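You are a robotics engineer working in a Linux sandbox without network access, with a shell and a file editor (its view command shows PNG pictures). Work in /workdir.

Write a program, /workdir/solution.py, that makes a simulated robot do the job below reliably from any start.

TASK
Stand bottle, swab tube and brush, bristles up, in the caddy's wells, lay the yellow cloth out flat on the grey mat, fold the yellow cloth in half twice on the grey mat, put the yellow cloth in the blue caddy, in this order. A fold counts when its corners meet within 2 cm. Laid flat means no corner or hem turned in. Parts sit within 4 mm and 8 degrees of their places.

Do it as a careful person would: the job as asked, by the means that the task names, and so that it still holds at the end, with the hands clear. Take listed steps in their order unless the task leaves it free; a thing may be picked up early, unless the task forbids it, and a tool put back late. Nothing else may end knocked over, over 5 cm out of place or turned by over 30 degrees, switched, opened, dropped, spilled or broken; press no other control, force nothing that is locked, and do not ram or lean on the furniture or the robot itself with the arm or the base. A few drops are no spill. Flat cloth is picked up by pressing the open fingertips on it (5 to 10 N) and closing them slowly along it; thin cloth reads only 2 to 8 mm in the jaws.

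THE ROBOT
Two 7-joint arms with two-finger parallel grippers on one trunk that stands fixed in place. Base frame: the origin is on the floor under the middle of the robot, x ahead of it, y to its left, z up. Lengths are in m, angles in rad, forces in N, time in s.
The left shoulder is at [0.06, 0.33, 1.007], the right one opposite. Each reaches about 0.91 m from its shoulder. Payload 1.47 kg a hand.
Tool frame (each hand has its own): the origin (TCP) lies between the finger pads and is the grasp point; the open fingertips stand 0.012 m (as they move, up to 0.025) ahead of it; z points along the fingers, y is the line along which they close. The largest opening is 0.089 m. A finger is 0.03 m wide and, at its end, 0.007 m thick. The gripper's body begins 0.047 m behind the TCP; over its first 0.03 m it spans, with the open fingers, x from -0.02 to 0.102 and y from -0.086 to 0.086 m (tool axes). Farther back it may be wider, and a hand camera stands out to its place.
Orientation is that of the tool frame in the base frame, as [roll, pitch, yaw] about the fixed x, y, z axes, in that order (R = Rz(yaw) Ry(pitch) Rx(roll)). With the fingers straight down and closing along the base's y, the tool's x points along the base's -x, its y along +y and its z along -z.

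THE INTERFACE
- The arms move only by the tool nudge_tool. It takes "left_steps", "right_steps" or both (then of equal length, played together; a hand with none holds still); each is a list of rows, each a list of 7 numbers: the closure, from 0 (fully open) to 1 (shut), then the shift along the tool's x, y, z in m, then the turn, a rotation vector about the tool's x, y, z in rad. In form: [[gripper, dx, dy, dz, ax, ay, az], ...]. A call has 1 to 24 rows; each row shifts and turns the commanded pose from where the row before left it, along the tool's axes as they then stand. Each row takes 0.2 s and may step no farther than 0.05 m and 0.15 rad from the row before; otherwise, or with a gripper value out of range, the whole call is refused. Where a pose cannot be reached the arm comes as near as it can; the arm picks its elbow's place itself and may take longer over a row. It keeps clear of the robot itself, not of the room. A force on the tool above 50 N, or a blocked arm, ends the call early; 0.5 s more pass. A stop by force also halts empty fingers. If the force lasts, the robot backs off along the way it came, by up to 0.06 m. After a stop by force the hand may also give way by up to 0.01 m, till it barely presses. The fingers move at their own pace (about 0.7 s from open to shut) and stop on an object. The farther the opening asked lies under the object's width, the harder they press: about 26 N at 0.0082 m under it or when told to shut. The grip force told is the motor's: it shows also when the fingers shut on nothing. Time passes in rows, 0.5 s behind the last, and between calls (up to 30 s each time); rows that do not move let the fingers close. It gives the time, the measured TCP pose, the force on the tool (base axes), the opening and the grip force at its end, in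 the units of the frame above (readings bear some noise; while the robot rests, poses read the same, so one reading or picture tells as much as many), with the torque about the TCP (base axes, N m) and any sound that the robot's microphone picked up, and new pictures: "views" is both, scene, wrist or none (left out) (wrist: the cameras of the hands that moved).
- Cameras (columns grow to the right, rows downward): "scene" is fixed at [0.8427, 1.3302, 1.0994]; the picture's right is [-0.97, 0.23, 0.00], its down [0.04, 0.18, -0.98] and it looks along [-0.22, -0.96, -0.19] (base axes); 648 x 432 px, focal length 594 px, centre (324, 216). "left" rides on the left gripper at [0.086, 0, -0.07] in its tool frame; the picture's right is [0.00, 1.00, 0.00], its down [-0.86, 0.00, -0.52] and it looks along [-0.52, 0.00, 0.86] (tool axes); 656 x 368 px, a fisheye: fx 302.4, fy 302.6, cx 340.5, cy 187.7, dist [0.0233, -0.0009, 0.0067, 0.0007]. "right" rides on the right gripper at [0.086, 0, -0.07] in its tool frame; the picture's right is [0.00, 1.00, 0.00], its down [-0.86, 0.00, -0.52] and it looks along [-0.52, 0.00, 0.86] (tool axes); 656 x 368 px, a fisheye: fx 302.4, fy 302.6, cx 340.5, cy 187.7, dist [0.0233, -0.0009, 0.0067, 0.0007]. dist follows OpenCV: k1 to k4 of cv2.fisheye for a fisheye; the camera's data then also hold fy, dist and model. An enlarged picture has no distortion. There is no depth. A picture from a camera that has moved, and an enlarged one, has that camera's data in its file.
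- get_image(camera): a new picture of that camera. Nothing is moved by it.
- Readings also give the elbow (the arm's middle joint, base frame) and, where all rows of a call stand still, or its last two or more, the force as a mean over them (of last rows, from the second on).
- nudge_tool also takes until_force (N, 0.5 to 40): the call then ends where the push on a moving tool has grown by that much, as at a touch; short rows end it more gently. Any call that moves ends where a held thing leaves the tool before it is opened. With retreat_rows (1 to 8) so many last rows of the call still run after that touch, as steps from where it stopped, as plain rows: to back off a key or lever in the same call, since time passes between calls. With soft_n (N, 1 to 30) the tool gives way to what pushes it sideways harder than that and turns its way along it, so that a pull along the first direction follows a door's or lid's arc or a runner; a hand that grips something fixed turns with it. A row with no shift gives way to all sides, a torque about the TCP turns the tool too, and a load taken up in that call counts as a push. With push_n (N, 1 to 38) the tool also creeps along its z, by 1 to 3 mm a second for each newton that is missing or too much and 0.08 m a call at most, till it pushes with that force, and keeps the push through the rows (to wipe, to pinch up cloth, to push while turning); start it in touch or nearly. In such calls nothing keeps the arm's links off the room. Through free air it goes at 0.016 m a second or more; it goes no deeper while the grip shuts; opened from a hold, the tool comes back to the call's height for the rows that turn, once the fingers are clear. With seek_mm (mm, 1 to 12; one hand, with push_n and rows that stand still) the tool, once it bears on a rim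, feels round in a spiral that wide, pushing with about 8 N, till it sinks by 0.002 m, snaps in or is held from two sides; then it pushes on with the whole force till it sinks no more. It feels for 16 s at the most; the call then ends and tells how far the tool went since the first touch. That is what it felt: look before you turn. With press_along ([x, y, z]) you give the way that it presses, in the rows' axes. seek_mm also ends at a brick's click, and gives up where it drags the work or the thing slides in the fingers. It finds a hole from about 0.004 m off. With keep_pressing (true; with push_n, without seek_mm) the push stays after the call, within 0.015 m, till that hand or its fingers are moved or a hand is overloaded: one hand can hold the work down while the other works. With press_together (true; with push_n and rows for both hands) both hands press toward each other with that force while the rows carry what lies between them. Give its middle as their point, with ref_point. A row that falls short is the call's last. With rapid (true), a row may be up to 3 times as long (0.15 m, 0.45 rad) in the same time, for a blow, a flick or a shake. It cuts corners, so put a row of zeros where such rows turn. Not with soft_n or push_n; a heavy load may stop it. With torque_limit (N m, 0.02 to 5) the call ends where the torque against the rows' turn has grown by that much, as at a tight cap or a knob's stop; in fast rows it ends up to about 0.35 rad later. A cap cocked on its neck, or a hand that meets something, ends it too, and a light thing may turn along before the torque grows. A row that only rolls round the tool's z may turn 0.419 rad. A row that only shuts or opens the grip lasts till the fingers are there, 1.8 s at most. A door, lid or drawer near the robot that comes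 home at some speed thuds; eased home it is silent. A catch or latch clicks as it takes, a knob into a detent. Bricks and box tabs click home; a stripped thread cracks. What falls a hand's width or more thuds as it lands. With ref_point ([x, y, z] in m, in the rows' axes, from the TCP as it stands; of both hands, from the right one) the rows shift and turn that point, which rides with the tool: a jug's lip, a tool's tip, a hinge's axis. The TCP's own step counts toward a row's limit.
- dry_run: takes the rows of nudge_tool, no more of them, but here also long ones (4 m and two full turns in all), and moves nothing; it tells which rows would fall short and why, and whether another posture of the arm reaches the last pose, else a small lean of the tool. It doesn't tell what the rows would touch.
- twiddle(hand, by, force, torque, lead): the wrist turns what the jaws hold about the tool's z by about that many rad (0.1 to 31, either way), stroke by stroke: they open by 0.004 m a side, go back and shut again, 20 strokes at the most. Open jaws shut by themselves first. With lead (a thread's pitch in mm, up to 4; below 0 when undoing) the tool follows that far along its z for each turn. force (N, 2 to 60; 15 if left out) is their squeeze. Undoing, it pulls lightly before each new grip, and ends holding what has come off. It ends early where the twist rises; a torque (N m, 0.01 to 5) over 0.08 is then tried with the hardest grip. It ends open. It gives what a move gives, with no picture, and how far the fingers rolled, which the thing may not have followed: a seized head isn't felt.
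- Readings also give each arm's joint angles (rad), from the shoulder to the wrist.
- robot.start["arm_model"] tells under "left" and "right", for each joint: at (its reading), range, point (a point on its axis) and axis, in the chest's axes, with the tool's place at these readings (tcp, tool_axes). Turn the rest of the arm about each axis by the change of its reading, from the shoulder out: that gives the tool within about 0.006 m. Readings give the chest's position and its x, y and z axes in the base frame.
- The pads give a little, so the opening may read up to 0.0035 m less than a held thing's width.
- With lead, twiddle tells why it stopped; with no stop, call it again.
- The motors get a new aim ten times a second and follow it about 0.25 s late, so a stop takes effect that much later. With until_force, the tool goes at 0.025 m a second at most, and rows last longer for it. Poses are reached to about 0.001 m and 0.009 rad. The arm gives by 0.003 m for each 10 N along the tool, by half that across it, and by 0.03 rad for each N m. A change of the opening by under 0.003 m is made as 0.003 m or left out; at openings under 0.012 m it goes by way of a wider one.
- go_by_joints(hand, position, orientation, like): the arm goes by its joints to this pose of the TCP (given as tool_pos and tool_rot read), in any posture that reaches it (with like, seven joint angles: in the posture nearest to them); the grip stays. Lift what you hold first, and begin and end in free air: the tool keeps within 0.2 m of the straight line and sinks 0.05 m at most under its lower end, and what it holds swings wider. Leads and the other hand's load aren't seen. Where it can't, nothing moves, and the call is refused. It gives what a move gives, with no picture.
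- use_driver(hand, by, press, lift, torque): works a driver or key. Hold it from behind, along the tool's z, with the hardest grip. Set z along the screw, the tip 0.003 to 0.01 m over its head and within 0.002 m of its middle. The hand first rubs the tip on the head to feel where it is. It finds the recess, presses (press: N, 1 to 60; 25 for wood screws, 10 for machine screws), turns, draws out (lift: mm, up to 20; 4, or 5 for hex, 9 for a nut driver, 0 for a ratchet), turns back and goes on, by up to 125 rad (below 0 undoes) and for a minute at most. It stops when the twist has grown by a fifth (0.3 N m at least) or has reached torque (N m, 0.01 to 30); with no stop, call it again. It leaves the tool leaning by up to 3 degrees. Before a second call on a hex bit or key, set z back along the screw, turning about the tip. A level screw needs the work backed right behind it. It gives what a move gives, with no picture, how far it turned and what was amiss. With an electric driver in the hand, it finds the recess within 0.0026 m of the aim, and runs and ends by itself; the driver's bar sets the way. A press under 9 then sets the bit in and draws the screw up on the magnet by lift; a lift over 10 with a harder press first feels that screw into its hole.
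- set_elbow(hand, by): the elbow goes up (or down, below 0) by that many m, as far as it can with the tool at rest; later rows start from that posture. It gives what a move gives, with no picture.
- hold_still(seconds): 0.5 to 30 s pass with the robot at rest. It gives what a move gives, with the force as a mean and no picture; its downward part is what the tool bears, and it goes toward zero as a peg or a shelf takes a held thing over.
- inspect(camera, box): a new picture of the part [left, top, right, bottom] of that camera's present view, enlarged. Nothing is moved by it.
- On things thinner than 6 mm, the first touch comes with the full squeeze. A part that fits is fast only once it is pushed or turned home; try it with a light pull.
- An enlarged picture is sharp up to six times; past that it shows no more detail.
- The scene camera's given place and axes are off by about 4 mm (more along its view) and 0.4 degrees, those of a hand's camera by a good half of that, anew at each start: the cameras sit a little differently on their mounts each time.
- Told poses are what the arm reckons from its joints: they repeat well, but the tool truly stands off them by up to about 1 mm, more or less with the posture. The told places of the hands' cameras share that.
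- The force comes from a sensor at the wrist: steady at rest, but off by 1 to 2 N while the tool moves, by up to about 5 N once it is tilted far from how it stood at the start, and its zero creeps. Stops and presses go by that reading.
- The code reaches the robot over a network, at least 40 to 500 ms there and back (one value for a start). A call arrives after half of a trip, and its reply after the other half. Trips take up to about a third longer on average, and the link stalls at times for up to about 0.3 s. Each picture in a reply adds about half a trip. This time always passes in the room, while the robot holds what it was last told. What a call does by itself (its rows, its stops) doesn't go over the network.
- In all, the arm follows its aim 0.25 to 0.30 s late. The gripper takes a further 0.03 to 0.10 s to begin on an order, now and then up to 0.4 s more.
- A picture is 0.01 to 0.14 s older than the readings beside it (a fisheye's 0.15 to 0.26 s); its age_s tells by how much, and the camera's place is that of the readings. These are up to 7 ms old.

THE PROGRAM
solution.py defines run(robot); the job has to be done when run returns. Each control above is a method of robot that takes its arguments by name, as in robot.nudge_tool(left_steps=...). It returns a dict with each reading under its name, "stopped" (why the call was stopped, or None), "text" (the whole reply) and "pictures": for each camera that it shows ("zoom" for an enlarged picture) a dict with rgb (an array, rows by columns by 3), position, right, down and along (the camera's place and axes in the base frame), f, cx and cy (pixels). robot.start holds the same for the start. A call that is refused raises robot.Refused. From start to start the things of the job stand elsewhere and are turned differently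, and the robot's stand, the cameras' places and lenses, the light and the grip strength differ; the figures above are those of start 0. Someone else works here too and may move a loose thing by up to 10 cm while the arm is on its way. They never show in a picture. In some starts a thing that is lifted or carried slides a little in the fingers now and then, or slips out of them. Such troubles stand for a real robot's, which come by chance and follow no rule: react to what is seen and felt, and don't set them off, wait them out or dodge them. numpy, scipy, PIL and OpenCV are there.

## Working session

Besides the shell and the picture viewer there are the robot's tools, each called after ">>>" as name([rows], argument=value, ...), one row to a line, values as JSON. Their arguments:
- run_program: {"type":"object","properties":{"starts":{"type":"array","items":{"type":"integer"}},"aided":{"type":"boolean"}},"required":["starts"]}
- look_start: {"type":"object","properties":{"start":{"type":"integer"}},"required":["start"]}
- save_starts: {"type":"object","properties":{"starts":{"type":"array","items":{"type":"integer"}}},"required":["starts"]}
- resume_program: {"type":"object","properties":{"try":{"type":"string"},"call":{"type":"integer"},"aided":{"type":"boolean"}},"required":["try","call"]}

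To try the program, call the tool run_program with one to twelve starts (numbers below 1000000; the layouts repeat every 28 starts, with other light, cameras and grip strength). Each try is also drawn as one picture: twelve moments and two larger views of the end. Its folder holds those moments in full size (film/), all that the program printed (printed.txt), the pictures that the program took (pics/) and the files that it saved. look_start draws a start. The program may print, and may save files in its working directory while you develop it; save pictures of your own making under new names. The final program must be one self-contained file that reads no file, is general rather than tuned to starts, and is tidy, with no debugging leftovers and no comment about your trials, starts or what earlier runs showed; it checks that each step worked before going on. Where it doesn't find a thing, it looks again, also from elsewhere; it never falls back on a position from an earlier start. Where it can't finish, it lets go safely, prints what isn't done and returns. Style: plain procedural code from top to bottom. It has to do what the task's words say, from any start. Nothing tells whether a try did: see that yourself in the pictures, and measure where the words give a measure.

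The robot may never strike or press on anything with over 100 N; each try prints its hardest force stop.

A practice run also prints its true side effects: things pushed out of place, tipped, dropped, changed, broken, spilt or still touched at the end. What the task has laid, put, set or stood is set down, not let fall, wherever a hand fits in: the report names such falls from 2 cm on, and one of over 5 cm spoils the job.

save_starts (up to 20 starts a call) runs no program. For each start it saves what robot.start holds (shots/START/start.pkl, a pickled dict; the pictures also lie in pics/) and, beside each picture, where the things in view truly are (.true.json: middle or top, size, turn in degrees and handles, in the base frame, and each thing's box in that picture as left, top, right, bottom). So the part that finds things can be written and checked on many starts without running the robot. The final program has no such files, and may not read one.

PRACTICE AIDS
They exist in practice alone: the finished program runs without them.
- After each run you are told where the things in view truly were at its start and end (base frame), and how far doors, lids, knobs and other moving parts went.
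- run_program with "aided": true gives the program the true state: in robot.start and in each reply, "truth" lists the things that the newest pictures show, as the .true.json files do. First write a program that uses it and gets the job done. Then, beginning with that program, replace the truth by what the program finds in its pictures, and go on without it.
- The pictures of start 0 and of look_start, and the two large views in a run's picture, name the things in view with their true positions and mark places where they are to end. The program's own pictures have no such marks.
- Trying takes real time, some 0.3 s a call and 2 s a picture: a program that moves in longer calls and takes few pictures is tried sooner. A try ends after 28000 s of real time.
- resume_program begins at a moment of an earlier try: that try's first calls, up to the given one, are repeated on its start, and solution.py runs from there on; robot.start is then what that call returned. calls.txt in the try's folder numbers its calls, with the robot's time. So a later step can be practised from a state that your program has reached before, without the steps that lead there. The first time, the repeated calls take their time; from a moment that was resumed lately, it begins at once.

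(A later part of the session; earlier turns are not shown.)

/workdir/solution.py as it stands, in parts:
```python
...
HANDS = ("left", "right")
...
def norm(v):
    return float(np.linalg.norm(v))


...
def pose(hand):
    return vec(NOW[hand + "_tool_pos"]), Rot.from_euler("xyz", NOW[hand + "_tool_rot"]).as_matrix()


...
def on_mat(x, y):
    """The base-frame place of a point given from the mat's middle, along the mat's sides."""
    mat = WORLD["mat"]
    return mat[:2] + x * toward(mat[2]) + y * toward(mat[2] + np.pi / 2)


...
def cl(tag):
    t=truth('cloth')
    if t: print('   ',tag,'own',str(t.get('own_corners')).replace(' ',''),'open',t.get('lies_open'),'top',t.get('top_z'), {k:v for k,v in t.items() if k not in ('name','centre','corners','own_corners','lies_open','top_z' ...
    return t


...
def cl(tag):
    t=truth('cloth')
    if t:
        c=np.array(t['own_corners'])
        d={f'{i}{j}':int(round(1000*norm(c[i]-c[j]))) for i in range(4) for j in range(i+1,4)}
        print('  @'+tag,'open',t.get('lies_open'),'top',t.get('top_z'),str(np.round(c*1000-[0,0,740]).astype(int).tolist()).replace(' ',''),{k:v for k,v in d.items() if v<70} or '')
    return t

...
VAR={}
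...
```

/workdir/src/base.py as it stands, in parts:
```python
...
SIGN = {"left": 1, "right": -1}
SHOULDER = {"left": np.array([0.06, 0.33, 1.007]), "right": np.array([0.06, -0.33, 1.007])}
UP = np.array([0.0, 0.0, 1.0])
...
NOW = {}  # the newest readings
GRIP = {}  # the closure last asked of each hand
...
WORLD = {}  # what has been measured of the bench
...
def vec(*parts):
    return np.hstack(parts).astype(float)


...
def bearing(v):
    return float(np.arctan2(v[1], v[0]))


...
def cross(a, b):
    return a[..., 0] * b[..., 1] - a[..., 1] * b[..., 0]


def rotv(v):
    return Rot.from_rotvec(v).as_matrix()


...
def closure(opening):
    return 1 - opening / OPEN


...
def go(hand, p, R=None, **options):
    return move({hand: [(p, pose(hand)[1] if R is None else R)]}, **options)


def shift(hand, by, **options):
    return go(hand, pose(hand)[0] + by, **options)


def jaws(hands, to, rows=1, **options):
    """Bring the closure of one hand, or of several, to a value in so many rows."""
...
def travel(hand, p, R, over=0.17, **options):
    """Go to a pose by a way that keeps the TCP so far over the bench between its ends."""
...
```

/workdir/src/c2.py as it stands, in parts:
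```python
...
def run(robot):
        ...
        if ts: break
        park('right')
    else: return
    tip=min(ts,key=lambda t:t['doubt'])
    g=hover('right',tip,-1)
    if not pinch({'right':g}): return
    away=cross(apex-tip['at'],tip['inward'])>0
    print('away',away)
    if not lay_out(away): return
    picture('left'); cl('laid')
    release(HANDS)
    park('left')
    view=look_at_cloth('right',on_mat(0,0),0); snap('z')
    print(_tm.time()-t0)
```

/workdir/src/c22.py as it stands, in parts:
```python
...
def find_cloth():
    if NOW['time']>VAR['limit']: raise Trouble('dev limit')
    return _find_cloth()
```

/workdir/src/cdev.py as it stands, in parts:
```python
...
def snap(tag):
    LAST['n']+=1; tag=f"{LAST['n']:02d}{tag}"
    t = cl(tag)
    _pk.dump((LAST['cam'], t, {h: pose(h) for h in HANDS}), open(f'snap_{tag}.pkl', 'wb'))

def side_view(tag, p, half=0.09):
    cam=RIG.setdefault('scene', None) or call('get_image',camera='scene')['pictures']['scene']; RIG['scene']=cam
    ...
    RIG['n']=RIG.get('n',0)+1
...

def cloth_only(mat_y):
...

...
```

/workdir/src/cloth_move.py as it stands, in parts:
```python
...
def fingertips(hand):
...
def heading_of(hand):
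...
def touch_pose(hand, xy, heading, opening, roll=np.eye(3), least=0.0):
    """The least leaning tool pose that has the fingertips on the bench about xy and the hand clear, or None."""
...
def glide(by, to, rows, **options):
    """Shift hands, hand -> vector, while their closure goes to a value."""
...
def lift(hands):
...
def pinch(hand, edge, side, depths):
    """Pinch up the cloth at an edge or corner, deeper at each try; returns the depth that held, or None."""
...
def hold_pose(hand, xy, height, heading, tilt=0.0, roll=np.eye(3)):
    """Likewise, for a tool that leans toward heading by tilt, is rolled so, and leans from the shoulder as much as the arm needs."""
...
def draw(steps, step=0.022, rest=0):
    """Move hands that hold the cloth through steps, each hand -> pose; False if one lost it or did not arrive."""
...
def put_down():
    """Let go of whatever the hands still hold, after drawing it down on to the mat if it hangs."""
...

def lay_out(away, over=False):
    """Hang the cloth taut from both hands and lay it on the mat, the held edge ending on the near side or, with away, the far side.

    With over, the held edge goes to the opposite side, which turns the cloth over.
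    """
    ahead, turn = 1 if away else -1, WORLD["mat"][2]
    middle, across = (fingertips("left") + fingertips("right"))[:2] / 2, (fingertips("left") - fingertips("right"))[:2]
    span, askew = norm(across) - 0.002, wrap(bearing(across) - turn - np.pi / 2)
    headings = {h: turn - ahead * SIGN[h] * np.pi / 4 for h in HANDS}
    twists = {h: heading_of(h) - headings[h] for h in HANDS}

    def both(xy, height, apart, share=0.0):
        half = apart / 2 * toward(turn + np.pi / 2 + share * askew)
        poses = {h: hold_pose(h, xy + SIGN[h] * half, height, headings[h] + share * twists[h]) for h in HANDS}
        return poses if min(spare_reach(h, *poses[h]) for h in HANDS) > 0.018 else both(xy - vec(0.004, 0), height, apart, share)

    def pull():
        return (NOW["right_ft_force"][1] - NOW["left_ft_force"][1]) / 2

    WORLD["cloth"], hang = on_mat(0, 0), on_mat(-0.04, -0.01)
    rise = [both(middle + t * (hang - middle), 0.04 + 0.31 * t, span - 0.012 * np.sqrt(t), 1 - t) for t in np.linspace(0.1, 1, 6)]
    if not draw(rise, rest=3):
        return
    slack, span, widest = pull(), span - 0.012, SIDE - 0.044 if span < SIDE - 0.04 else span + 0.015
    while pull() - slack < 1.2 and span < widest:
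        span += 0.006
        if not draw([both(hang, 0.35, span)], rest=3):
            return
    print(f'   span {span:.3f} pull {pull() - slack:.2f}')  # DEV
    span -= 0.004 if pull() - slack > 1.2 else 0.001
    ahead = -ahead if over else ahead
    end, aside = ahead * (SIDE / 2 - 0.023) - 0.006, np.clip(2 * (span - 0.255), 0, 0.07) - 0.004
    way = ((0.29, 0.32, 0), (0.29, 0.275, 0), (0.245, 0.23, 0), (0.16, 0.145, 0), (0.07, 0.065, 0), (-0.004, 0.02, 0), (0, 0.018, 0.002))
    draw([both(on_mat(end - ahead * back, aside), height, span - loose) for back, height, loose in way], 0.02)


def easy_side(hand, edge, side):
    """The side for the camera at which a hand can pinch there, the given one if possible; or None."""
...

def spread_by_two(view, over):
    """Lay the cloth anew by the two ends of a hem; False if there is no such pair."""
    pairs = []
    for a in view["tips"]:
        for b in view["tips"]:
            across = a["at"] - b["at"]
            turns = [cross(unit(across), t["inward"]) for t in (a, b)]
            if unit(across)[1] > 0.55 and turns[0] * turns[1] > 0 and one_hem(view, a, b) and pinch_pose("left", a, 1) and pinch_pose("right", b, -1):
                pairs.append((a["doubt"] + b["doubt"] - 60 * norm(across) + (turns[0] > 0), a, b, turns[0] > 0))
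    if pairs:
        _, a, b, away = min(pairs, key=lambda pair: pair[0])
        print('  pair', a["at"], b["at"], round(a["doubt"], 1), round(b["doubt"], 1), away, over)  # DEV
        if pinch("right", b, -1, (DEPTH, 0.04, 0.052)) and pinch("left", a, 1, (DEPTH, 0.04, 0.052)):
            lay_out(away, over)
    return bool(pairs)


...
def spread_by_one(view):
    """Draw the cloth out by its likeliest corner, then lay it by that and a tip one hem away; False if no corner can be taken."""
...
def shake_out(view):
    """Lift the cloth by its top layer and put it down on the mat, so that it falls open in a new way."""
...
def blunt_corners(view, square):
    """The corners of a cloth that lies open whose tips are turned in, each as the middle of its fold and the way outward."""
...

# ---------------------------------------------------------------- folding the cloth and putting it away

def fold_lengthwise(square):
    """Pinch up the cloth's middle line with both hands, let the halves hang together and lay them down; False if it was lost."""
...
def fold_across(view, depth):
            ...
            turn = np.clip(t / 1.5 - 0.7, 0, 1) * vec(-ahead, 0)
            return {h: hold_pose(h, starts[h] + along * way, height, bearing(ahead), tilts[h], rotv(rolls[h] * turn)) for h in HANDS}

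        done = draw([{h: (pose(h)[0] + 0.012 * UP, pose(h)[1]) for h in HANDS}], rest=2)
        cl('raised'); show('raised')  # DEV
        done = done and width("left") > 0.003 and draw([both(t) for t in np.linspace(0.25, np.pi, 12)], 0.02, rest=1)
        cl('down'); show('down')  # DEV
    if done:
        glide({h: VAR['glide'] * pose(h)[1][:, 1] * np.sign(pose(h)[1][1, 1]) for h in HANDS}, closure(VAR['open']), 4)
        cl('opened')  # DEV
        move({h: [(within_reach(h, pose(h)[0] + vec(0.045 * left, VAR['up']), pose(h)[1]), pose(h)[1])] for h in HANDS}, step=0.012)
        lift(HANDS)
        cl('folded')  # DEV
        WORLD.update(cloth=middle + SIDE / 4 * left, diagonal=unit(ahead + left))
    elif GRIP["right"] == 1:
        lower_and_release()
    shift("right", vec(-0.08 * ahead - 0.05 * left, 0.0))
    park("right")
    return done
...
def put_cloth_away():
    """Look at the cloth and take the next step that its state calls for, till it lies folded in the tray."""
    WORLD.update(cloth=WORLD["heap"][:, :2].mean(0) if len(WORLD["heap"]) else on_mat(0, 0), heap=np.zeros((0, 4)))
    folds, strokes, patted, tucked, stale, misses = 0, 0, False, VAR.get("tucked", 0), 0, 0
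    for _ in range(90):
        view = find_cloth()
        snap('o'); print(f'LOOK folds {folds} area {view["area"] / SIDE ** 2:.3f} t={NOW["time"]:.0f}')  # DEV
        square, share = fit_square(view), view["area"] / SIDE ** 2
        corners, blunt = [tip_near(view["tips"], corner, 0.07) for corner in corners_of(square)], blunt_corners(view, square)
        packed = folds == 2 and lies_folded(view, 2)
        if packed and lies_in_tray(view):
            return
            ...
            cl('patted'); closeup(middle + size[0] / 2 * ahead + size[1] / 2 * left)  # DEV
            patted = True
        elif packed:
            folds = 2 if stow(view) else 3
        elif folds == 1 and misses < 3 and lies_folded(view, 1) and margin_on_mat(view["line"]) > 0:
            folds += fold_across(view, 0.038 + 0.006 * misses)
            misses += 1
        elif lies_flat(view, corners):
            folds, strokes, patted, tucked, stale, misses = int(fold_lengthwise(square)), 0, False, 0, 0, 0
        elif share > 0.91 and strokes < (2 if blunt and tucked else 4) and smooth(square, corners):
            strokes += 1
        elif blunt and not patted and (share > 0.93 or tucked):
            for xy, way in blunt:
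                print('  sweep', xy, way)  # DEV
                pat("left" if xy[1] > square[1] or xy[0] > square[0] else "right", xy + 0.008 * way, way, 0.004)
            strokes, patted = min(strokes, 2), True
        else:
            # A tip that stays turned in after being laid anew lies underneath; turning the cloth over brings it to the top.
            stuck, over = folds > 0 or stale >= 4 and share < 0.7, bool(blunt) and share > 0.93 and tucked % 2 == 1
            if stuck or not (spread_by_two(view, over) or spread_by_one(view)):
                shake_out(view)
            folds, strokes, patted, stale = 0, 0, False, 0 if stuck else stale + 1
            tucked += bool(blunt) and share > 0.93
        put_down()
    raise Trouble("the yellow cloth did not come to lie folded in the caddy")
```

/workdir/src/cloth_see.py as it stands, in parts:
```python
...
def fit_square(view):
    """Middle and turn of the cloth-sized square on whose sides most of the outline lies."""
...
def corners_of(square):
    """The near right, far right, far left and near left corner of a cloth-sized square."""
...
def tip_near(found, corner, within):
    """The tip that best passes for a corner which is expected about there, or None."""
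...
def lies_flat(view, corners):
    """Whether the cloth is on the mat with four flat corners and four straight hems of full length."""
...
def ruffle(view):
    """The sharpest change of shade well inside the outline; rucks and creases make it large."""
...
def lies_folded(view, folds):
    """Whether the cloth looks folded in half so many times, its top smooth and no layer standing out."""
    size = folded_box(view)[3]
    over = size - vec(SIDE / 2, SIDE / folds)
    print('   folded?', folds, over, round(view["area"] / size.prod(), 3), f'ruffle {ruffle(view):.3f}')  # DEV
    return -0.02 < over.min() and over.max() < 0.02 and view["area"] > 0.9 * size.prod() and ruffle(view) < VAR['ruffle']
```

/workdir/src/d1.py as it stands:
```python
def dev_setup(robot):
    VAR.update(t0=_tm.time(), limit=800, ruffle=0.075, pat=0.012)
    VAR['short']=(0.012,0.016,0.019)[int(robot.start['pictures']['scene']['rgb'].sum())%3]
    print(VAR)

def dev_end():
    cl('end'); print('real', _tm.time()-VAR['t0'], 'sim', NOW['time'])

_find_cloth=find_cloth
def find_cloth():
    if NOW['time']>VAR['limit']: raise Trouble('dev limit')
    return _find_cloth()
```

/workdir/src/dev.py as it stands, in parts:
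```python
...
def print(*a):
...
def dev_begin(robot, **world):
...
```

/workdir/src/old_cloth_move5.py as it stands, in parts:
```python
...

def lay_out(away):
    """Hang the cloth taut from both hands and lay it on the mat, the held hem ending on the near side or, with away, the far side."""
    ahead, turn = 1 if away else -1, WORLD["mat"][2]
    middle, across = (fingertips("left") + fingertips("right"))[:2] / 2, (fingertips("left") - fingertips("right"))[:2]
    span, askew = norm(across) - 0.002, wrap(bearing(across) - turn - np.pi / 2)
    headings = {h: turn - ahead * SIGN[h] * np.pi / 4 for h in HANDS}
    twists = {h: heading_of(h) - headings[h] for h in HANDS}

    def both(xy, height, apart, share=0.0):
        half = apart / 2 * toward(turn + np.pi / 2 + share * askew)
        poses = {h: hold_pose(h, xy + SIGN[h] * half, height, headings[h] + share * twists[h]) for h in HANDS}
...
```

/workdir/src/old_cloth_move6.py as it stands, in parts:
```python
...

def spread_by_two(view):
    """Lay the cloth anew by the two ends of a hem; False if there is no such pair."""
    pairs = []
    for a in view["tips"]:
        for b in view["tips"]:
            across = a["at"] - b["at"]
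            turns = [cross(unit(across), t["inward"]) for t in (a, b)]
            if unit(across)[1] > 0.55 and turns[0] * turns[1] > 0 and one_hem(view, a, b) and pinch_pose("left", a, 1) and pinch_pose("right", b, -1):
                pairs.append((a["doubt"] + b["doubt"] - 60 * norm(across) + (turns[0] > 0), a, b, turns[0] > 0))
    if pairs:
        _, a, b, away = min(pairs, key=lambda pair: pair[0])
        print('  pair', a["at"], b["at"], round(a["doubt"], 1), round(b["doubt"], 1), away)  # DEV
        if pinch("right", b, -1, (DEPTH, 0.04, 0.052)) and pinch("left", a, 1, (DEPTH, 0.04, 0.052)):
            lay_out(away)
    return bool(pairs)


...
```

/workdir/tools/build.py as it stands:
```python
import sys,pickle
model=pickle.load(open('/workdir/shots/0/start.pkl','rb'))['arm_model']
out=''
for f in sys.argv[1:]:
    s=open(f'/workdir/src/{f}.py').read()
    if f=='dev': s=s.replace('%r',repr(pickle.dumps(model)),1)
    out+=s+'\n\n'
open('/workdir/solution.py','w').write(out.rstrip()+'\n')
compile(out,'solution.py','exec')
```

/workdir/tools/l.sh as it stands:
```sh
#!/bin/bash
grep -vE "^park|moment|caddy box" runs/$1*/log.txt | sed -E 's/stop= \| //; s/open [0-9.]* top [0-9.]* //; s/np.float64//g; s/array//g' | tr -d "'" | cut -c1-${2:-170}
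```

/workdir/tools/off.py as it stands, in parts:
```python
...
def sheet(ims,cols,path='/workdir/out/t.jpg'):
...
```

View /workdir/out/t.jpg

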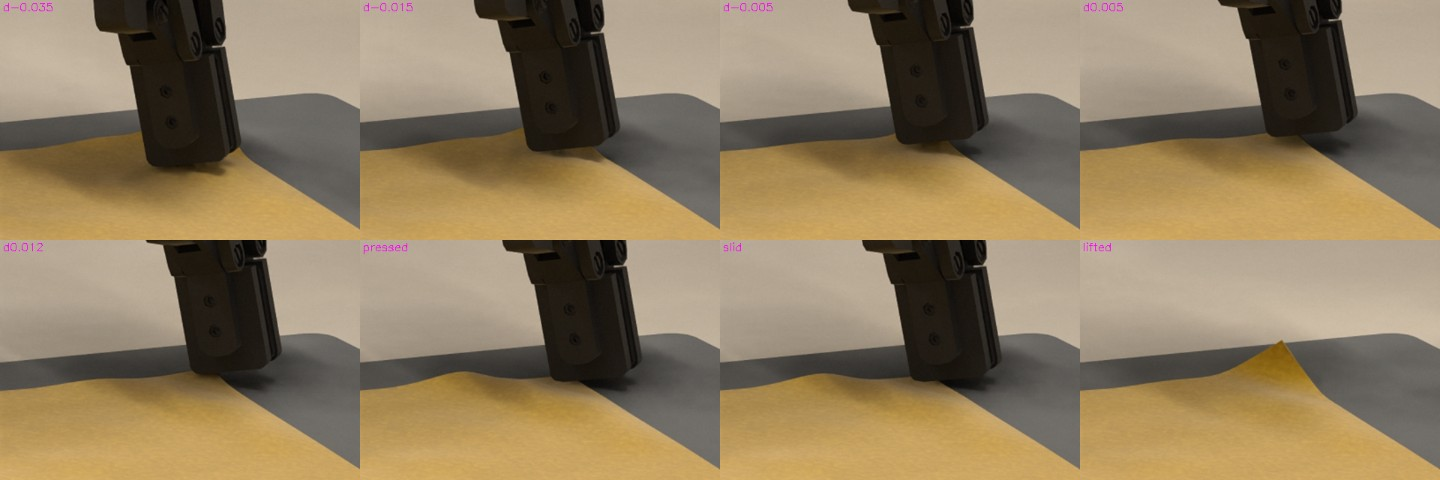

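```bash
cd /workdir; python3 - <<'E'
s=open('src/cloth_move.py').read()
def cut(a,b,new=''):
    global s
    i=s.index(a); j=s.index(b,i); s=s[:i]+new+s[j:]
def rep(a,b):
    global s
    assert s.count(a)==1,(a,s.count(a)); s=s.replace(a,b)
rep('''# ---------------------------------------------------------------- folding the cloth and putting it away''','''def untuck(hand, xy, way):
    """Fold a corner whose tip is turned under back over the cloth, which brings that tip to the top, and wipe it open."""
    edge, run, axis = {"at": xy, "inward": -way}, 0.09, np.cross(vec(way, 0), UP)
    side = easy_side(hand, edge, SIGN[hand])
    depth = side and pinch(hand, edge, side, (0.04, 0.05))
    if not depth:
        return
    start, heading = fingertips(hand)[:2], heading_of(hand)
    if not draw([{hand: hold_pose(hand, start - run / 2 * (1 - np.cos(t)) * way, 0.013 + 0.004 * t + 0.04 * np.sin(t), heading, 0, rotv(0.25 * t * axis))}
                 for t in np.linspace(0.4, np.pi, 8)], 0.015, rest=1):
        return
    side_view('over', vec(xy-0.1*way,0.76),0.1)  # DEV
    jaws(hand, closure(0.036), rows=4)
    shift(hand, vec(-0.045 * way, 0.03), step=0.012)
    lift([hand])
    side_view('let go', vec(xy-0.1*way,0.76),0.1)  # DEV
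    return start - (run + depth) * way


# ---------------------------------------------------------------- folding the cloth and putting it away''')
open('src/cloth_move.py','w').write(s)
E
cat > src/c23.py <<'E'
def state():
    view = find_cloth(); snap('o'); square = fit_square(view)
    corners=[tip_near(view["tips"], corner, 0.07) for corner in corners_of(square)]; lies_flat(view,corners)
    return view, square, corners

def run(robot):
    dev_begin(robot); t0=_tm.time()
    cloth_only(0.08); WORLD.update(heap=np.zeros((0,4)), cloth=vec(0.7,0.08))
    view,square,corners=state()
    for xy,way in blunt_corners(view,square)[:1]:
        hand='left'
        xy=untuck(hand,xy,way); way=-way
        print('sweep',xy,way); state()
        grip = next(filter(None, (touch_pose(hand, xy, bearing(way) + side * np.pi / 2, 0.003) for side in np.sign(cross(way, xy - SHOULDER[hand][:2])) * vec(1, -1))), None)
        p,R=grip; print('tilt',np.arccos(-R[2,2]))
        GRIP[hand]=closure(0.003)
        travel(hand,p+vec(-0.06*way,0.04),R)
        for d,h in ((-0.055,0.005),(-0.025,0.005),(-0.005,0.005),(0.012,0.005)):
            go(hand,p+vec(d*way,h),R,step=0.006,rest=2); print(d,h,fingertips(hand),NOW['left_ft_force']); side_view(f'd{d}',vec(xy-0.03*way,0.76),0.1)
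        go(hand,p+vec(0.012*way,-0.004),R,step=0.004,until_force=4); print(fingertips(hand),NOW['left_ft_force']); side_view('pressed',vec(xy-0.03*way,0.76),0.1)
        lift([hand]); side_view('lifted',vec(xy-0.03*way,0.76),0.1)
    view,square,corners=state()
    spread_by_two(view,False); put_down()
    view,square,corners=state()
    print('real',_tm.time()-t0)
E
cat > tools/svs.py <<'E'
import sys,glob; sys.path.insert(0,'/workdir/tools')
from snaps import *
r=glob.glob(f'/workdir/runs/{sys.argv[1]}*')[0]
sheet([cv2.resize(np.array(Image.open(f).convert('RGB')),(360,240)) for f in sorted(glob.glob(r+'/sv_*.png'))]+[draw(f,None,np.array([0.19,0.285]),0.0016) for f in sorted(glob.glob(r+'/snap_*.pkl'))],4)
E
python3 tools/build.py base bench items cloth_see cloth_move dev cdev c23
```

```text
(no output)
```

>>> resume_program(try="059_start5", call=323, aided=true)

```text
start 5: the program ran to its end; ended at 728 s after 71 calls; force stops 0; side effects: none; picture: runs/070_start5/film.png
truly, at the start (base frame, m): flux cleaner bottle middle [0.588, 0.319, 0.79], turned -92.0 degrees; swab tube middle [0.53, 0.367, 0.784], turned 91.0 degrees; flux brush middle [0.529, 0.479, 0.747], turned 174.0 degrees; yellow cloth middle [0.767, 0.403, 0.759], its own corners [[0.784, 0.443, 0.741], [0.841, 0.381, 0.757], [0.837, 0.345, 0.767], [0.653, 0.42, 0.741]], 29% lying open; grey mat top [0.71, 0.08, 0.742], turned -90.0 degrees; blue caddy top [0.647, -0.24, 0.744], turned -90.0 degrees; blue caddy middle [0.675, -0.24, 0.76], turned -90.0 degrees
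truly, at the end (base frame, m): flux cleaner bottle middle [0.782, -0.178, 0.794], turned -133.0 degrees; swab tube middle [0.783, -0.247, 0.788], turned 40.0 degrees; flux brush middle [0.782, -0.308, 0.808], turned 49.0 degrees; yellow cloth middle [0.705, 0.081, 0.744], its own corners [[0.852, 0.21, 0.743], [0.838, -0.059, 0.749], [0.552, -0.065, 0.747], [0.58, 0.211, 0.743]], 98% lying open; grey mat top [0.71, 0.08, 0.742], turned -90.0 degrees; blue caddy top [0.647, -0.24, 0.744], turned -90.0 degrees
```

```bash
cd /workdir; tools/l.sh 070 | grep -vE "\] pressed|nipped|hover"; python3 tools/svs.py 070
```

```text
  @01o [[845,252,4],[858,-44,8],[562,-61,7],[570,219,3]] 
   flat? [0.2798 0.3002 0.3006 0.2987] dent 0.0186 skew 0.0192 margin 0.0047 [0.8, 1.1, 2.2, 4.9]
   pinched left 0.04 0.0031
  @over [[845,252,4],[858,-44,8],[561,-60,7],[658,137,37]] 
  @let go [[845,252,4],[858,-44,8],[561,-60,7],[667,131,7]] 
sweep [0.6883 0.1146] [ 0.7366 -0.6764]
  @02o [[845,252,4],[858,-44,8],[561,-60,7],[667,131,7]] 
tilt 0.0
-0.055 0.005 [0.6481 0.1526 0.747 ] [0.0, -0.2, 0.1]
  @d-0.055 [[845,252,4],[858,-44,8],[561,-60,7],[666,131,7]] 
-0.025 0.005 [0.6699 0.132  0.7472] [0.0, -0.3, -0.3]
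  @d-0.025 [[845,252,4],[858,-44,8],[561,-60,7],[675,123,11]] 
-0.005 0.005 [0.6846 0.1171 0.747 ] [-0.3, -0.3, 0.0]
  @d-0.005 [[845,252,4],[858,-44,8],[561,-60,7],[692,106,14]] 
0.012 0.005 [0.6968 0.1072 0.7467] [-0.5, -0.4, -0.2]
  @d0.012 [[845,252,4],[858,-44,8],[561,-60,7],[699,99,6]] 
[0.6977 0.1058 0.7444] [-0.5, 0.0, 0.8]
  @pressed [[845,252,4],[858,-44,8],[561,-60,7],[699,98,3]] 
  @lifted [[845,252,4],[858,-44,8],[561,-60,7],[683,117,25]] 
  @03o [[845,252,4],[858,-44,8],[561,-60,7],[683,116,25]] 
  pair [0.8498 0.2533] [ 0.8629 -0.0469] 1.8 1.0 True False
   pinched right 0.033 0.0027
   pinched left 0.033 0.0
   pinched left 0.04 0.002
   span 0.237 pull 1.40
  @04o [[852,210,3],[838,-59,9],[552,-65,7],[580,211,3]] 
   flat? [0.2771 0.2707 0.2804 0.2934] dent 0.0251 skew 0.0281 margin 0.0214 [1.2, 6.0, 3.2, 5.4]
real 271.93150544166565
```

View /workdir/out/t.jpg

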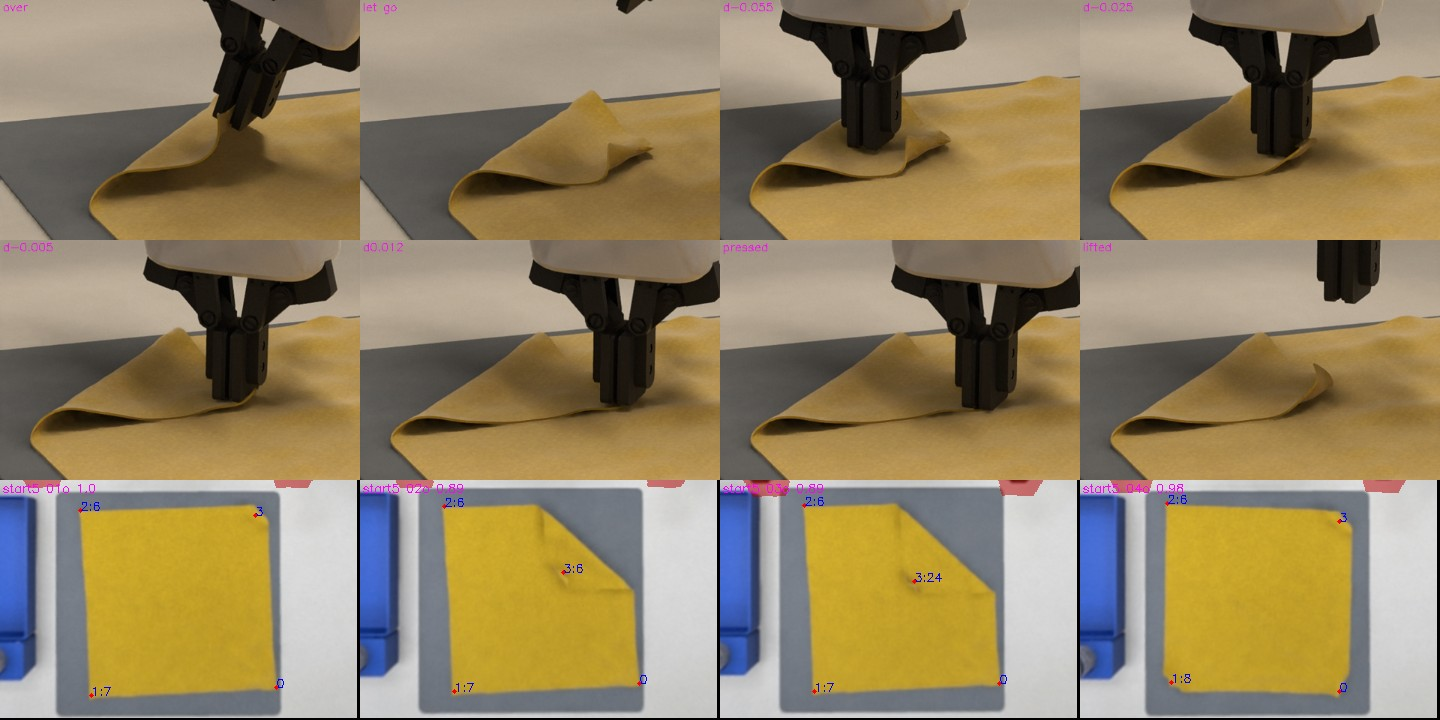

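```bash
cd /workdir; cp src/cloth_move.py src/old_cloth_move7.py; python3 - <<'E'
s=open('src/cloth_move.py').read()
def cut(a,b,new=''):
    global s
    i=s.index(a); j=s.index(b,i); s=s[:i]+new+s[j:]
def rep(a,b):
    global s
    assert s.count(a)==1,(a,s.count(a)); s=s.replace(a,b)
cut('def untuck(','# ---------------------------------------------------------------- folding')
cut('def lay_out(away, over=False):','    ahead, turn = 1 if away','''def lay_out(away):
    """Hang the cloth taut from both hands and lay it on the mat, the held edge ending on the near side or, with away, the far side."""
''')
rep("    ahead = -ahead if over else ahead\n","")
rep('''    WORLD["cloth"], hang = on_mat(0, 0), on_mat(-0.04, -0.01)
''','''    WORLD.update(cloth=on_mat(0, 0), held_away=away)
    hang = on_mat(-0.04, -0.01)
''')
rep("def spread_by_two(view, over):","def spread_by_two(view):")
rep('"""Lay the cloth anew by the two ends of a hem; False if there is no such pair."""','"""Lay the cloth anew by the two ends of a hem, if possible not the one held last; False if there is no such pair."""')
rep('''pairs.append((a["doubt"] + b["doubt"] - 60 * norm(across) + (turns[0] > 0), a, b, turns[0] > 0))''','''away = bool(turns[0] > 0)
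                pairs.append((a["doubt"] + b["doubt"] - 60 * norm(across) + 3 * (away == WORLD.get("held_away", True)), a, b, away))''')
rep("away, over)  # DEV","away)  # DEV"); rep("lay_out(away, over)","lay_out(away)")
rep("strokes < (2 if blunt and tucked else 4)","strokes < 4")
rep("(share > 0.93 or tucked)","share > 0.95 and stale > 1")
cut("            # A tip that stays turned","        put_down()\n    raise",'''            stuck = folds > 0 or stale >= 4 and share < 0.7
            if stuck or not (spread_by_two(view) or spread_by_one(view)):
                shake_out(view)
            folds, strokes, patted, stale = 0, 0, False, 0 if stuck else stale + 1
''')
rep('folds, strokes, patted, tucked, stale, misses = 0, 0, False, VAR.get("tucked", 0), 0, 0','folds, strokes, patted, stale, misses = 0, 0, False, 0, 0')
rep('folds, strokes, patted, tucked, stale, misses = int(fold_lengthwise(square)), 0, False, 0, 0, 0','folds, strokes, patted, stale, misses = int(fold_lengthwise(square)), 0, False, 0, 0')
rep("""glide({h: VAR['glide'] * pose(h)[1][:, 1] * np.sign(pose(h)[1][1, 1]) for h in HANDS}, closure(VAR['open']), 4)""","jaws(HANDS, closure(0.036), rows=4)")
rep("VAR['up']","0.03"); rep("        cl('opened')  # DEV\n","")
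open('src/cloth_move.py','w').write(s)
s=open('src/cloth_see.py').read()
rep("> 0.9 * size.prod() and ruffle(view) < VAR['ruffle']","> 0.88 * size.prod() and ruffle(view) < 0.075")
open('src/cloth_see.py','w').write(s)
s=open('src/d1.py').read()
cut("    VAR.update(t0","    print(VAR)","    VAR.update(t0=_tm.time(), limit=1000, short=0.007)\n")
open('src/d1.py','w').write(s)
E
python3 tools/build.py base bench items cloth_see cloth_move main dev cdev d1; python3 -m pyflakes solution.py 2>/dev/null | head
```

```text
(no output)
```

>>> run_program(starts=[12,13,14,15,16,17,18,19,20,21,22,23], aided=true)

```text
start 12: the program ran to its end; ended at 1048 s after 510 calls; force stops 0; side effects: none; picture: runs/071_start12/film.png
truly, at the start (base frame, m): flux cleaner bottle middle [0.53, 0.317, 0.79], turned 17.0 degrees; swab tube middle [0.594, 0.556, 0.784], turned 33.0 degrees; flux brush middle [0.556, 0.453, 0.747], turned 169.0 degrees; yellow cloth middle [0.773, 0.393, 0.757], its own corners [[0.794, 0.423, 0.741], [0.851, 0.365, 0.741], [0.825, 0.318, 0.752], [0.646, 0.465, 0.741]], 31% lying open; grey mat top [0.71, 0.08, 0.742], turned -90.0 degrees; blue caddy top [0.647, -0.24, 0.744], turned -90.0 degrees
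truly, at the end (base frame, m): flux cleaner bottle middle [0.787, -0.181, 0.794], turned -22.0 degrees; swab tube middle [0.786, -0.251, 0.788], turned -39.0 degrees; flux brush middle [0.784, -0.311, 0.808], turned -43.0 degrees; yellow cloth middle [0.627, 0.101, 0.747], its own corners [[0.782, 0.161, 0.743], [0.633, -0.083, 0.758], [0.691, 0.031, 0.744], [0.55, 0.239, 0.743]], 62% lying open; grey mat top [0.71, 0.08, 0.742], turned -90.0 degrees; blue caddy top [0.65, -0.24, 0.744], turned -91.0 degrees; blue caddy middle [0.678, -0.241, 0.76], turned -91.0 degrees

start 13: the program ran to its end; ended at 1020 s after 525 calls; force stops 0; side effects: none; picture: runs/071_start13/film.png
truly, at the start (base frame, m): flux cleaner bottle middle [0.569, 0.348, 0.79], turned -158.0 degrees; swab tube middle [0.678, 0.542, 0.784], turned 126.0 degrees; flux brush middle [0.57, 0.518, 0.747], turned -179.0 degrees; yellow cloth middle [0.772, 0.382, 0.758], its own corners [[0.809, 0.399, 0.741], [0.841, 0.312, 0.741], [0.821, 0.309, 0.755], [0.645, 0.448, 0.741]], 31% lying open; grey mat top [0.71, 0.08, 0.742], turned -90.0 degrees; blue caddy top [0.647, -0.24, 0.744], turned -90.0 degrees
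truly, at the end (base frame, m): flux cleaner bottle middle [0.798, -0.191, 0.794], turned 95.0 degrees; swab tube middle [0.792, -0.261, 0.788], turned 13.0 degrees; flux brush middle [0.787, -0.322, 0.808], turned -47.0 degrees; yellow cloth middle [0.71, 0.071, 0.743], its own corners [[0.848, 0.23, 0.743], [0.855, -0.054, 0.759], [0.572, -0.084, 0.75], [0.555, 0.207, 0.748]], 100% lying open; grey mat top [0.71, 0.08, 0.742], turned -90.0 degrees; blue caddy top [0.657, -0.243, 0.744], turned -94.0 degrees; blue caddy middle [0.685, -0.245, 0.76], turned -94.0 degrees

start 14: the program ran to its end; ended at 669 s after 287 calls; force stops 0; side effects: none; picture: runs/071_start14/film.png
truly, at the start (base frame, m): flux cleaner bottle middle [0.519, 0.319, 0.79], turned 158.0 degrees; swab tube middle [0.658, 0.567, 0.784], turned -93.0 degrees; flux brush middle [0.543, 0.458, 0.747], turned -168.0 degrees; yellow cloth middle [0.798, 0.386, 0.759], its own corners [[0.826, 0.408, 0.741], [0.85, 0.289, 0.741], [0.862, 0.322, 0.741], [0.657, 0.437, 0.741]], 33% lying open; grey mat top [0.71, 0.08, 0.742], turned -90.0 degrees; blue caddy top [0.647, -0.24, 0.744], turned -90.0 degrees
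truly, at the end (base frame, m): flux cleaner bottle middle [0.784, -0.169, 0.794], turned 120.0 degrees; swab tube middle [0.785, -0.24, 0.788], turned -159.0 degrees; flux brush middle [0.787, -0.298, 0.808], turned -41.0 degrees; yellow cloth middle [0.641, -0.248, 0.75], its own corners [[0.707, -0.173, 0.75], [0.704, -0.169, 0.749], [0.704, -0.181, 0.758], [0.703, -0.17, 0.745]], 25% lying open; grey mat top [0.71, 0.08, 0.742], turned -90.0 degrees; blue caddy top [0.649, -0.234, 0.744], turned -89.0 degrees; blue caddy middle [0.677, -0.234, 0.76], turned -89.0 degrees

start 15: the program ran to its end; ended at 1052 s after 535 calls; force stops 0; side effects: none; picture: runs/071_start15/film.png
truly, at the start (base frame, m): flux cleaner bottle middle [0.559, 0.315, 0.79], turned -172.0 degrees; swab tube middle [0.637, 0.544, 0.784], turned -3.0 degrees; flux brush middle [0.547, 0.441, 0.747], turned 171.0 degrees; yellow cloth middle [0.788, 0.373, 0.755], its own corners [[0.828, 0.393, 0.741], [0.864, 0.334, 0.758], [0.84, 0.307, 0.767], [0.66, 0.429, 0.741]], 30% lying open; grey mat top [0.71, 0.08, 0.742], turned -90.0 degrees; blue caddy top [0.647, -0.24, 0.744], turned -90.0 degrees; blue caddy middle [0.675, -0.24, 0.76], turned -90.0 degrees
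truly, at the end (base frame, m): flux cleaner bottle middle [0.786, -0.181, 0.794], turned 142.0 degrees; swab tube middle [0.785, -0.251, 0.788], turned -71.0 degrees; flux brush middle [0.784, -0.311, 0.808], turned -44.0 degrees; yellow cloth middle [0.71, 0.086, 0.743], its own corners [[0.859, 0.222, 0.743], [0.846, -0.055, 0.743], [0.557, -0.06, 0.743], [0.58, 0.218, 0.743]], 100% lying open; grey mat top [0.71, 0.08, 0.742], turned -90.0 degrees; blue caddy top [0.649, -0.241, 0.744], turned -91.0 degrees; blue caddy middle [0.677, -0.242, 0.76], turned -91.0 degrees

start 16: the program ran to its end; ended at 1058 s after 512 calls; force stops 0; side effects: none; picture: runs/071_start16/film.png
truly, at the start (base frame, m): flux cleaner bottle middle [0.545, 0.336, 0.79], turned -172.0 degrees; swab tube middle [0.537, 0.407, 0.784], turned -26.0 degrees; flux brush middle [0.556, 0.541, 0.747], turned 168.0 degrees; yellow cloth middle [0.804, 0.421, 0.758], its own corners [[0.835, 0.461, 0.741], [0.889, 0.349, 0.741], [0.857, 0.342, 0.757], [0.671, 0.48, 0.741]], 34% lying open; grey mat top [0.71, 0.13, 0.742], turned -90.0 degrees; blue caddy top [0.647, -0.19, 0.744], turned -90.0 degrees
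truly, at the end (base frame, m): flux cleaner bottle middle [0.785, -0.148, 0.794], turned -167.0 degrees; swab tube middle [0.784, -0.218, 0.788], turned 84.0 degrees; flux brush middle [0.784, -0.278, 0.808], turned -130.0 degrees; yellow cloth middle [0.646, 0.097, 0.746], its own corners [[0.564, 0.281, 0.743], [0.814, 0.16, 0.754], [0.702, -0.067, 0.741], [0.647, 0.027, 0.743]], 78% lying open; grey mat top [0.71, 0.13, 0.742], turned -90.0 degrees; blue caddy top [0.649, -0.211, 0.744], turned -90.0 degrees; blue caddy middle [0.677, -0.211, 0.76], turned -90.0 degrees

start 17: the program ran to its end; ended at 924 s after 465 calls; force stops 0; side effects: none; picture: runs/071_start17/film.png
truly, at the start (base frame, m): flux cleaner bottle middle [0.534, 0.322, 0.79], turned -93.0 degrees; swab tube middle [0.685, 0.515, 0.784], turned 132.0 degrees; flux brush middle [0.545, 0.502, 0.747], turned -174.0 degrees; yellow cloth middle [0.791, 0.38, 0.758], its own corners [[0.821, 0.419, 0.741], [0.863, 0.35, 0.759], [0.851, 0.314, 0.761], [0.666, 0.437, 0.741]], 30% lying open; grey mat top [0.71, 0.08, 0.742], turned -90.0 degrees; blue caddy top [0.647, -0.24, 0.744], turned -90.0 degrees
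truly, at the end (base frame, m): flux cleaner bottle middle [0.783, -0.179, 0.794], turned -141.0 degrees; swab tube middle [0.782, -0.249, 0.788], turned 68.0 degrees; flux brush middle [0.783, -0.308, 0.808], turned -43.0 degrees; yellow cloth middle [0.633, -0.248, 0.749], its own corners [[0.692, -0.167, 0.751], [0.684, -0.171, 0.764], [0.686, -0.174, 0.764], [0.692, -0.167, 0.745]], 26% lying open; grey mat top [0.71, 0.08, 0.742], turned -90.0 degrees; blue caddy top [0.647, -0.241, 0.744], turned -90.0 degrees; blue caddy middle [0.675, -0.241, 0.76], turned -90.0 degrees

start 18: the program ran to its end; ended at 924 s after 411 calls; force stops 0; side effects: none; picture: runs/071_start18/film.png
truly, at the start (base frame, m): flux cleaner bottle middle [0.556, 0.297, 0.79], turned -89.0 degrees; swab tube middle [0.547, 0.369, 0.784], turned -97.0 degrees; flux brush middle [0.661, 0.536, 0.747], turned 154.0 degrees; yellow cloth middle [0.791, 0.41, 0.757], its own corners [[0.809, 0.454, 0.741], [0.878, 0.397, 0.741], [0.861, 0.352, 0.76], [0.651, 0.439, 0.741]], 30% lying open; grey mat top [0.71, 0.08, 0.742], turned -90.0 degrees; blue caddy top [0.647, -0.24, 0.744], turned -90.0 degrees; blue caddy middle [0.675, -0.24, 0.76], turned -90.0 degrees
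truly, at the end (base frame, m): flux cleaner bottle middle [0.783, -0.178, 0.794], turned -162.0 degrees; swab tube middle [0.782, -0.247, 0.788], turned 141.0 degrees; flux brush middle [0.783, -0.307, 0.808], turned -43.0 degrees; yellow cloth middle [0.63, -0.244, 0.749], its own corners [[0.681, -0.16, 0.748], [0.678, -0.157, 0.76], [0.681, -0.168, 0.763], [0.68, -0.161, 0.745]], 26% lying open; grey mat top [0.71, 0.08, 0.742], turned -90.0 degrees; blue caddy top [0.647, -0.24, 0.744], turned -90.0 degrees; blue caddy middle [0.675, -0.24, 0.76], turned -90.0 degrees

start 19: the program ran to its end; ended at 1006 s after 480 calls; force stops 0; side effects: none; picture: runs/071_start19/film.png
truly, at the start (base frame, m): flux cleaner bottle middle [0.567, 0.319, 0.79], turned -39.0 degrees; swab tube middle [0.614, 0.52, 0.784], turned -151.0 degrees; flux brush middle [0.562, 0.501, 0.747], turned 175.0 degrees; yellow cloth middle [0.752, 0.379, 0.758], its own corners [[0.773, 0.412, 0.741], [0.834, 0.347, 0.742], [0.796, 0.315, 0.759], [0.623, 0.445, 0.741]], 31% lying open; grey mat top [0.71, 0.08, 0.742], turned -90.0 degrees; blue caddy top [0.647, -0.24, 0.744], turned -90.0 degrees; blue caddy middle [0.675, -0.24, 0.76], turned -90.0 degrees
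truly, at the end (base frame, m): flux cleaner bottle middle [0.787, -0.183, 0.794], turned -106.0 degrees; swab tube middle [0.785, -0.253, 0.788], turned 145.0 degrees; flux brush middle [0.782, -0.312, 0.808], turned -13.0 degrees; yellow cloth middle [0.715, 0.237, 0.752], its own corners [[0.77, 0.119, 0.746], [0.708, 0.134, 0.754], [0.606, 0.215, 0.743], [0.637, 0.202, 0.743]], 37% lying open; grey mat top [0.71, 0.08, 0.742], turned -90.0 degrees; blue caddy top [0.649, -0.24, 0.744], turned -92.0 degrees; blue caddy middle [0.677, -0.241, 0.76], turned -92.0 degrees

start 20: the program ran to its end; ended at 826 s after 389 calls; force stops 0; side effects: none; picture: runs/071_start20/film.png
truly, at the start (base frame, m): flux cleaner bottle middle [0.569, 0.31, 0.79], turned 80.0 degrees; swab tube middle [0.545, 0.384, 0.784], turned -84.0 degrees; flux brush middle [0.545, 0.483, 0.747], turned -168.0 degrees; yellow cloth middle [0.749, 0.373, 0.76], its own corners [[0.779, 0.406, 0.741], [0.839, 0.322, 0.759], [0.807, 0.309, 0.748], [0.627, 0.417, 0.741]], 28% lying open; grey mat top [0.71, 0.08, 0.742], turned -90.0 degrees; blue caddy top [0.647, -0.24, 0.744], turned -90.0 degrees; blue caddy middle [0.675, -0.24, 0.76], turned -90.0 degrees
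truly, at the end (base frame, m): flux cleaner bottle middle [0.802, -0.184, 0.794], turned 44.0 degrees; swab tube middle [0.795, -0.254, 0.788], turned -143.0 degrees; flux brush middle [0.79, -0.314, 0.808], turned -78.0 degrees; yellow cloth middle [0.644, -0.238, 0.75], its own corners [[0.719, -0.169, 0.752], [0.701, -0.168, 0.764], [0.711, -0.181, 0.759], [0.712, -0.163, 0.745]], 25% lying open; grey mat top [0.71, 0.08, 0.742], turned -90.0 degrees; blue caddy top [0.661, -0.233, 0.744], turned -96.0 degrees; blue caddy middle [0.688, -0.235, 0.76], turned -96.0 degrees

start 21: the program ran to its end; ended at 1027 s after 456 calls; force stops 0; side effects: none; picture: runs/071_start21/film.png
truly, at the start (base frame, m): flux cleaner bottle middle [0.544, 0.303, 0.79], turned -148.0 degrees; swab tube middle [0.524, 0.404, 0.784], turned 0.0 degrees; flux brush middle [0.562, 0.514, 0.747], turned -175.0 degrees; yellow cloth middle [0.754, 0.369, 0.758], its own corners [[0.78, 0.403, 0.741], [0.832, 0.339, 0.753], [0.798, 0.313, 0.786], [0.642, 0.447, 0.741]], 27% lying open; grey mat top [0.71, 0.08, 0.742], turned -90.0 degrees; blue caddy top [0.647, -0.24, 0.744], turned -90.0 degrees
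truly, at the end (base frame, m): flux cleaner bottle middle [0.78, -0.171, 0.794], turned 176.0 degrees; swab tube middle [0.781, -0.241, 0.788], turned -56.0 degrees; flux brush middle [0.781, -0.301, 0.808], turned -42.0 degrees; yellow cloth middle [0.707, 0.09, 0.743], its own corners [[0.839, 0.251, 0.743], [0.851, -0.026, 0.743], [0.576, -0.072, 0.743], [0.558, 0.213, 0.751]], 99% lying open; grey mat top [0.71, 0.08, 0.742], turned -90.0 degrees; blue caddy top [0.644, -0.234, 0.744], turned -90.0 degrees; blue caddy middle [0.672, -0.234, 0.76], turned -90.0 degrees

start 22: the program ran to its end; ended at 661 s after 309 calls; force stops 0; side effects: none; picture: runs/071_start22/film.png
truly, at the start (base frame, m): flux cleaner bottle middle [0.509, 0.312, 0.79], turned 45.0 degrees; swab tube middle [0.691, 0.524, 0.784], turned 52.0 degrees; flux brush middle [0.538, 0.463, 0.747], turned 176.0 degrees; yellow cloth middle [0.779, 0.403, 0.757], its own corners [[0.805, 0.424, 0.741], [0.87, 0.33, 0.741], [0.835, 0.332, 0.75], [0.646, 0.465, 0.741]], 33% lying open; grey mat top [0.71, 0.08, 0.742], turned -90.0 degrees; blue caddy top [0.647, -0.24, 0.744], turned -90.0 degrees
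truly, at the end (base frame, m): flux cleaner bottle middle [0.784, -0.171, 0.794], turned 4.0 degrees; swab tube middle [0.785, -0.241, 0.788], turned -10.0 degrees; flux brush middle [0.787, -0.3, 0.808], turned 78.0 degrees; yellow cloth middle [0.636, -0.244, 0.751], its own corners [[0.687, -0.16, 0.751], [0.684, -0.161, 0.76], [0.692, -0.172, 0.761], [0.688, -0.159, 0.75]], 26% lying open; grey mat top [0.71, 0.08, 0.742], turned -90.0 degrees; blue caddy top [0.649, -0.236, 0.744], turned -89.0 degrees; blue caddy middle [0.677, -0.235, 0.76], turned -89.0 degrees

start 23: the program ran to its end; ended at 1053 s after 496 calls; force stops 0; side effects: none; picture: runs/071_start23/film.png
truly, at the start (base frame, m): flux cleaner bottle middle [0.543, 0.302, 0.79], turned -72.0 degrees; swab tube middle [0.636, 0.575, 0.784], turned -17.0 degrees; flux brush middle [0.567, 0.484, 0.747], turned -176.0 degrees; yellow cloth middle [0.769, 0.402, 0.759], its own corners [[0.804, 0.424, 0.741], [0.843, 0.36, 0.757], [0.829, 0.351, 0.785], [0.643, 0.467, 0.741]], 28% lying open; grey mat top [0.71, 0.08, 0.742], turned -90.0 degrees; blue caddy top [0.647, -0.24, 0.744], turned -90.0 degrees
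truly, at the end (base frame, m): flux cleaner bottle middle [0.785, -0.178, 0.794], turned -111.0 degrees; swab tube middle [0.784, -0.247, 0.788], turned -89.0 degrees; flux brush middle [0.784, -0.308, 0.808], turned -44.0 degrees; yellow cloth middle [0.629, 0.082, 0.748], its own corners [[0.712, -0.031, 0.743], [0.681, -0.059, 0.756], [0.703, 0.172, 0.754], [0.608, 0.142, 0.743]], 47% lying open; grey mat top [0.71, 0.08, 0.742], turned -90.0 degrees; blue caddy top [0.648, -0.24, 0.744], turned -90.0 degrees; blue caddy middle [0.676, -0.24, 0.76], turned -90.0 degrees
```

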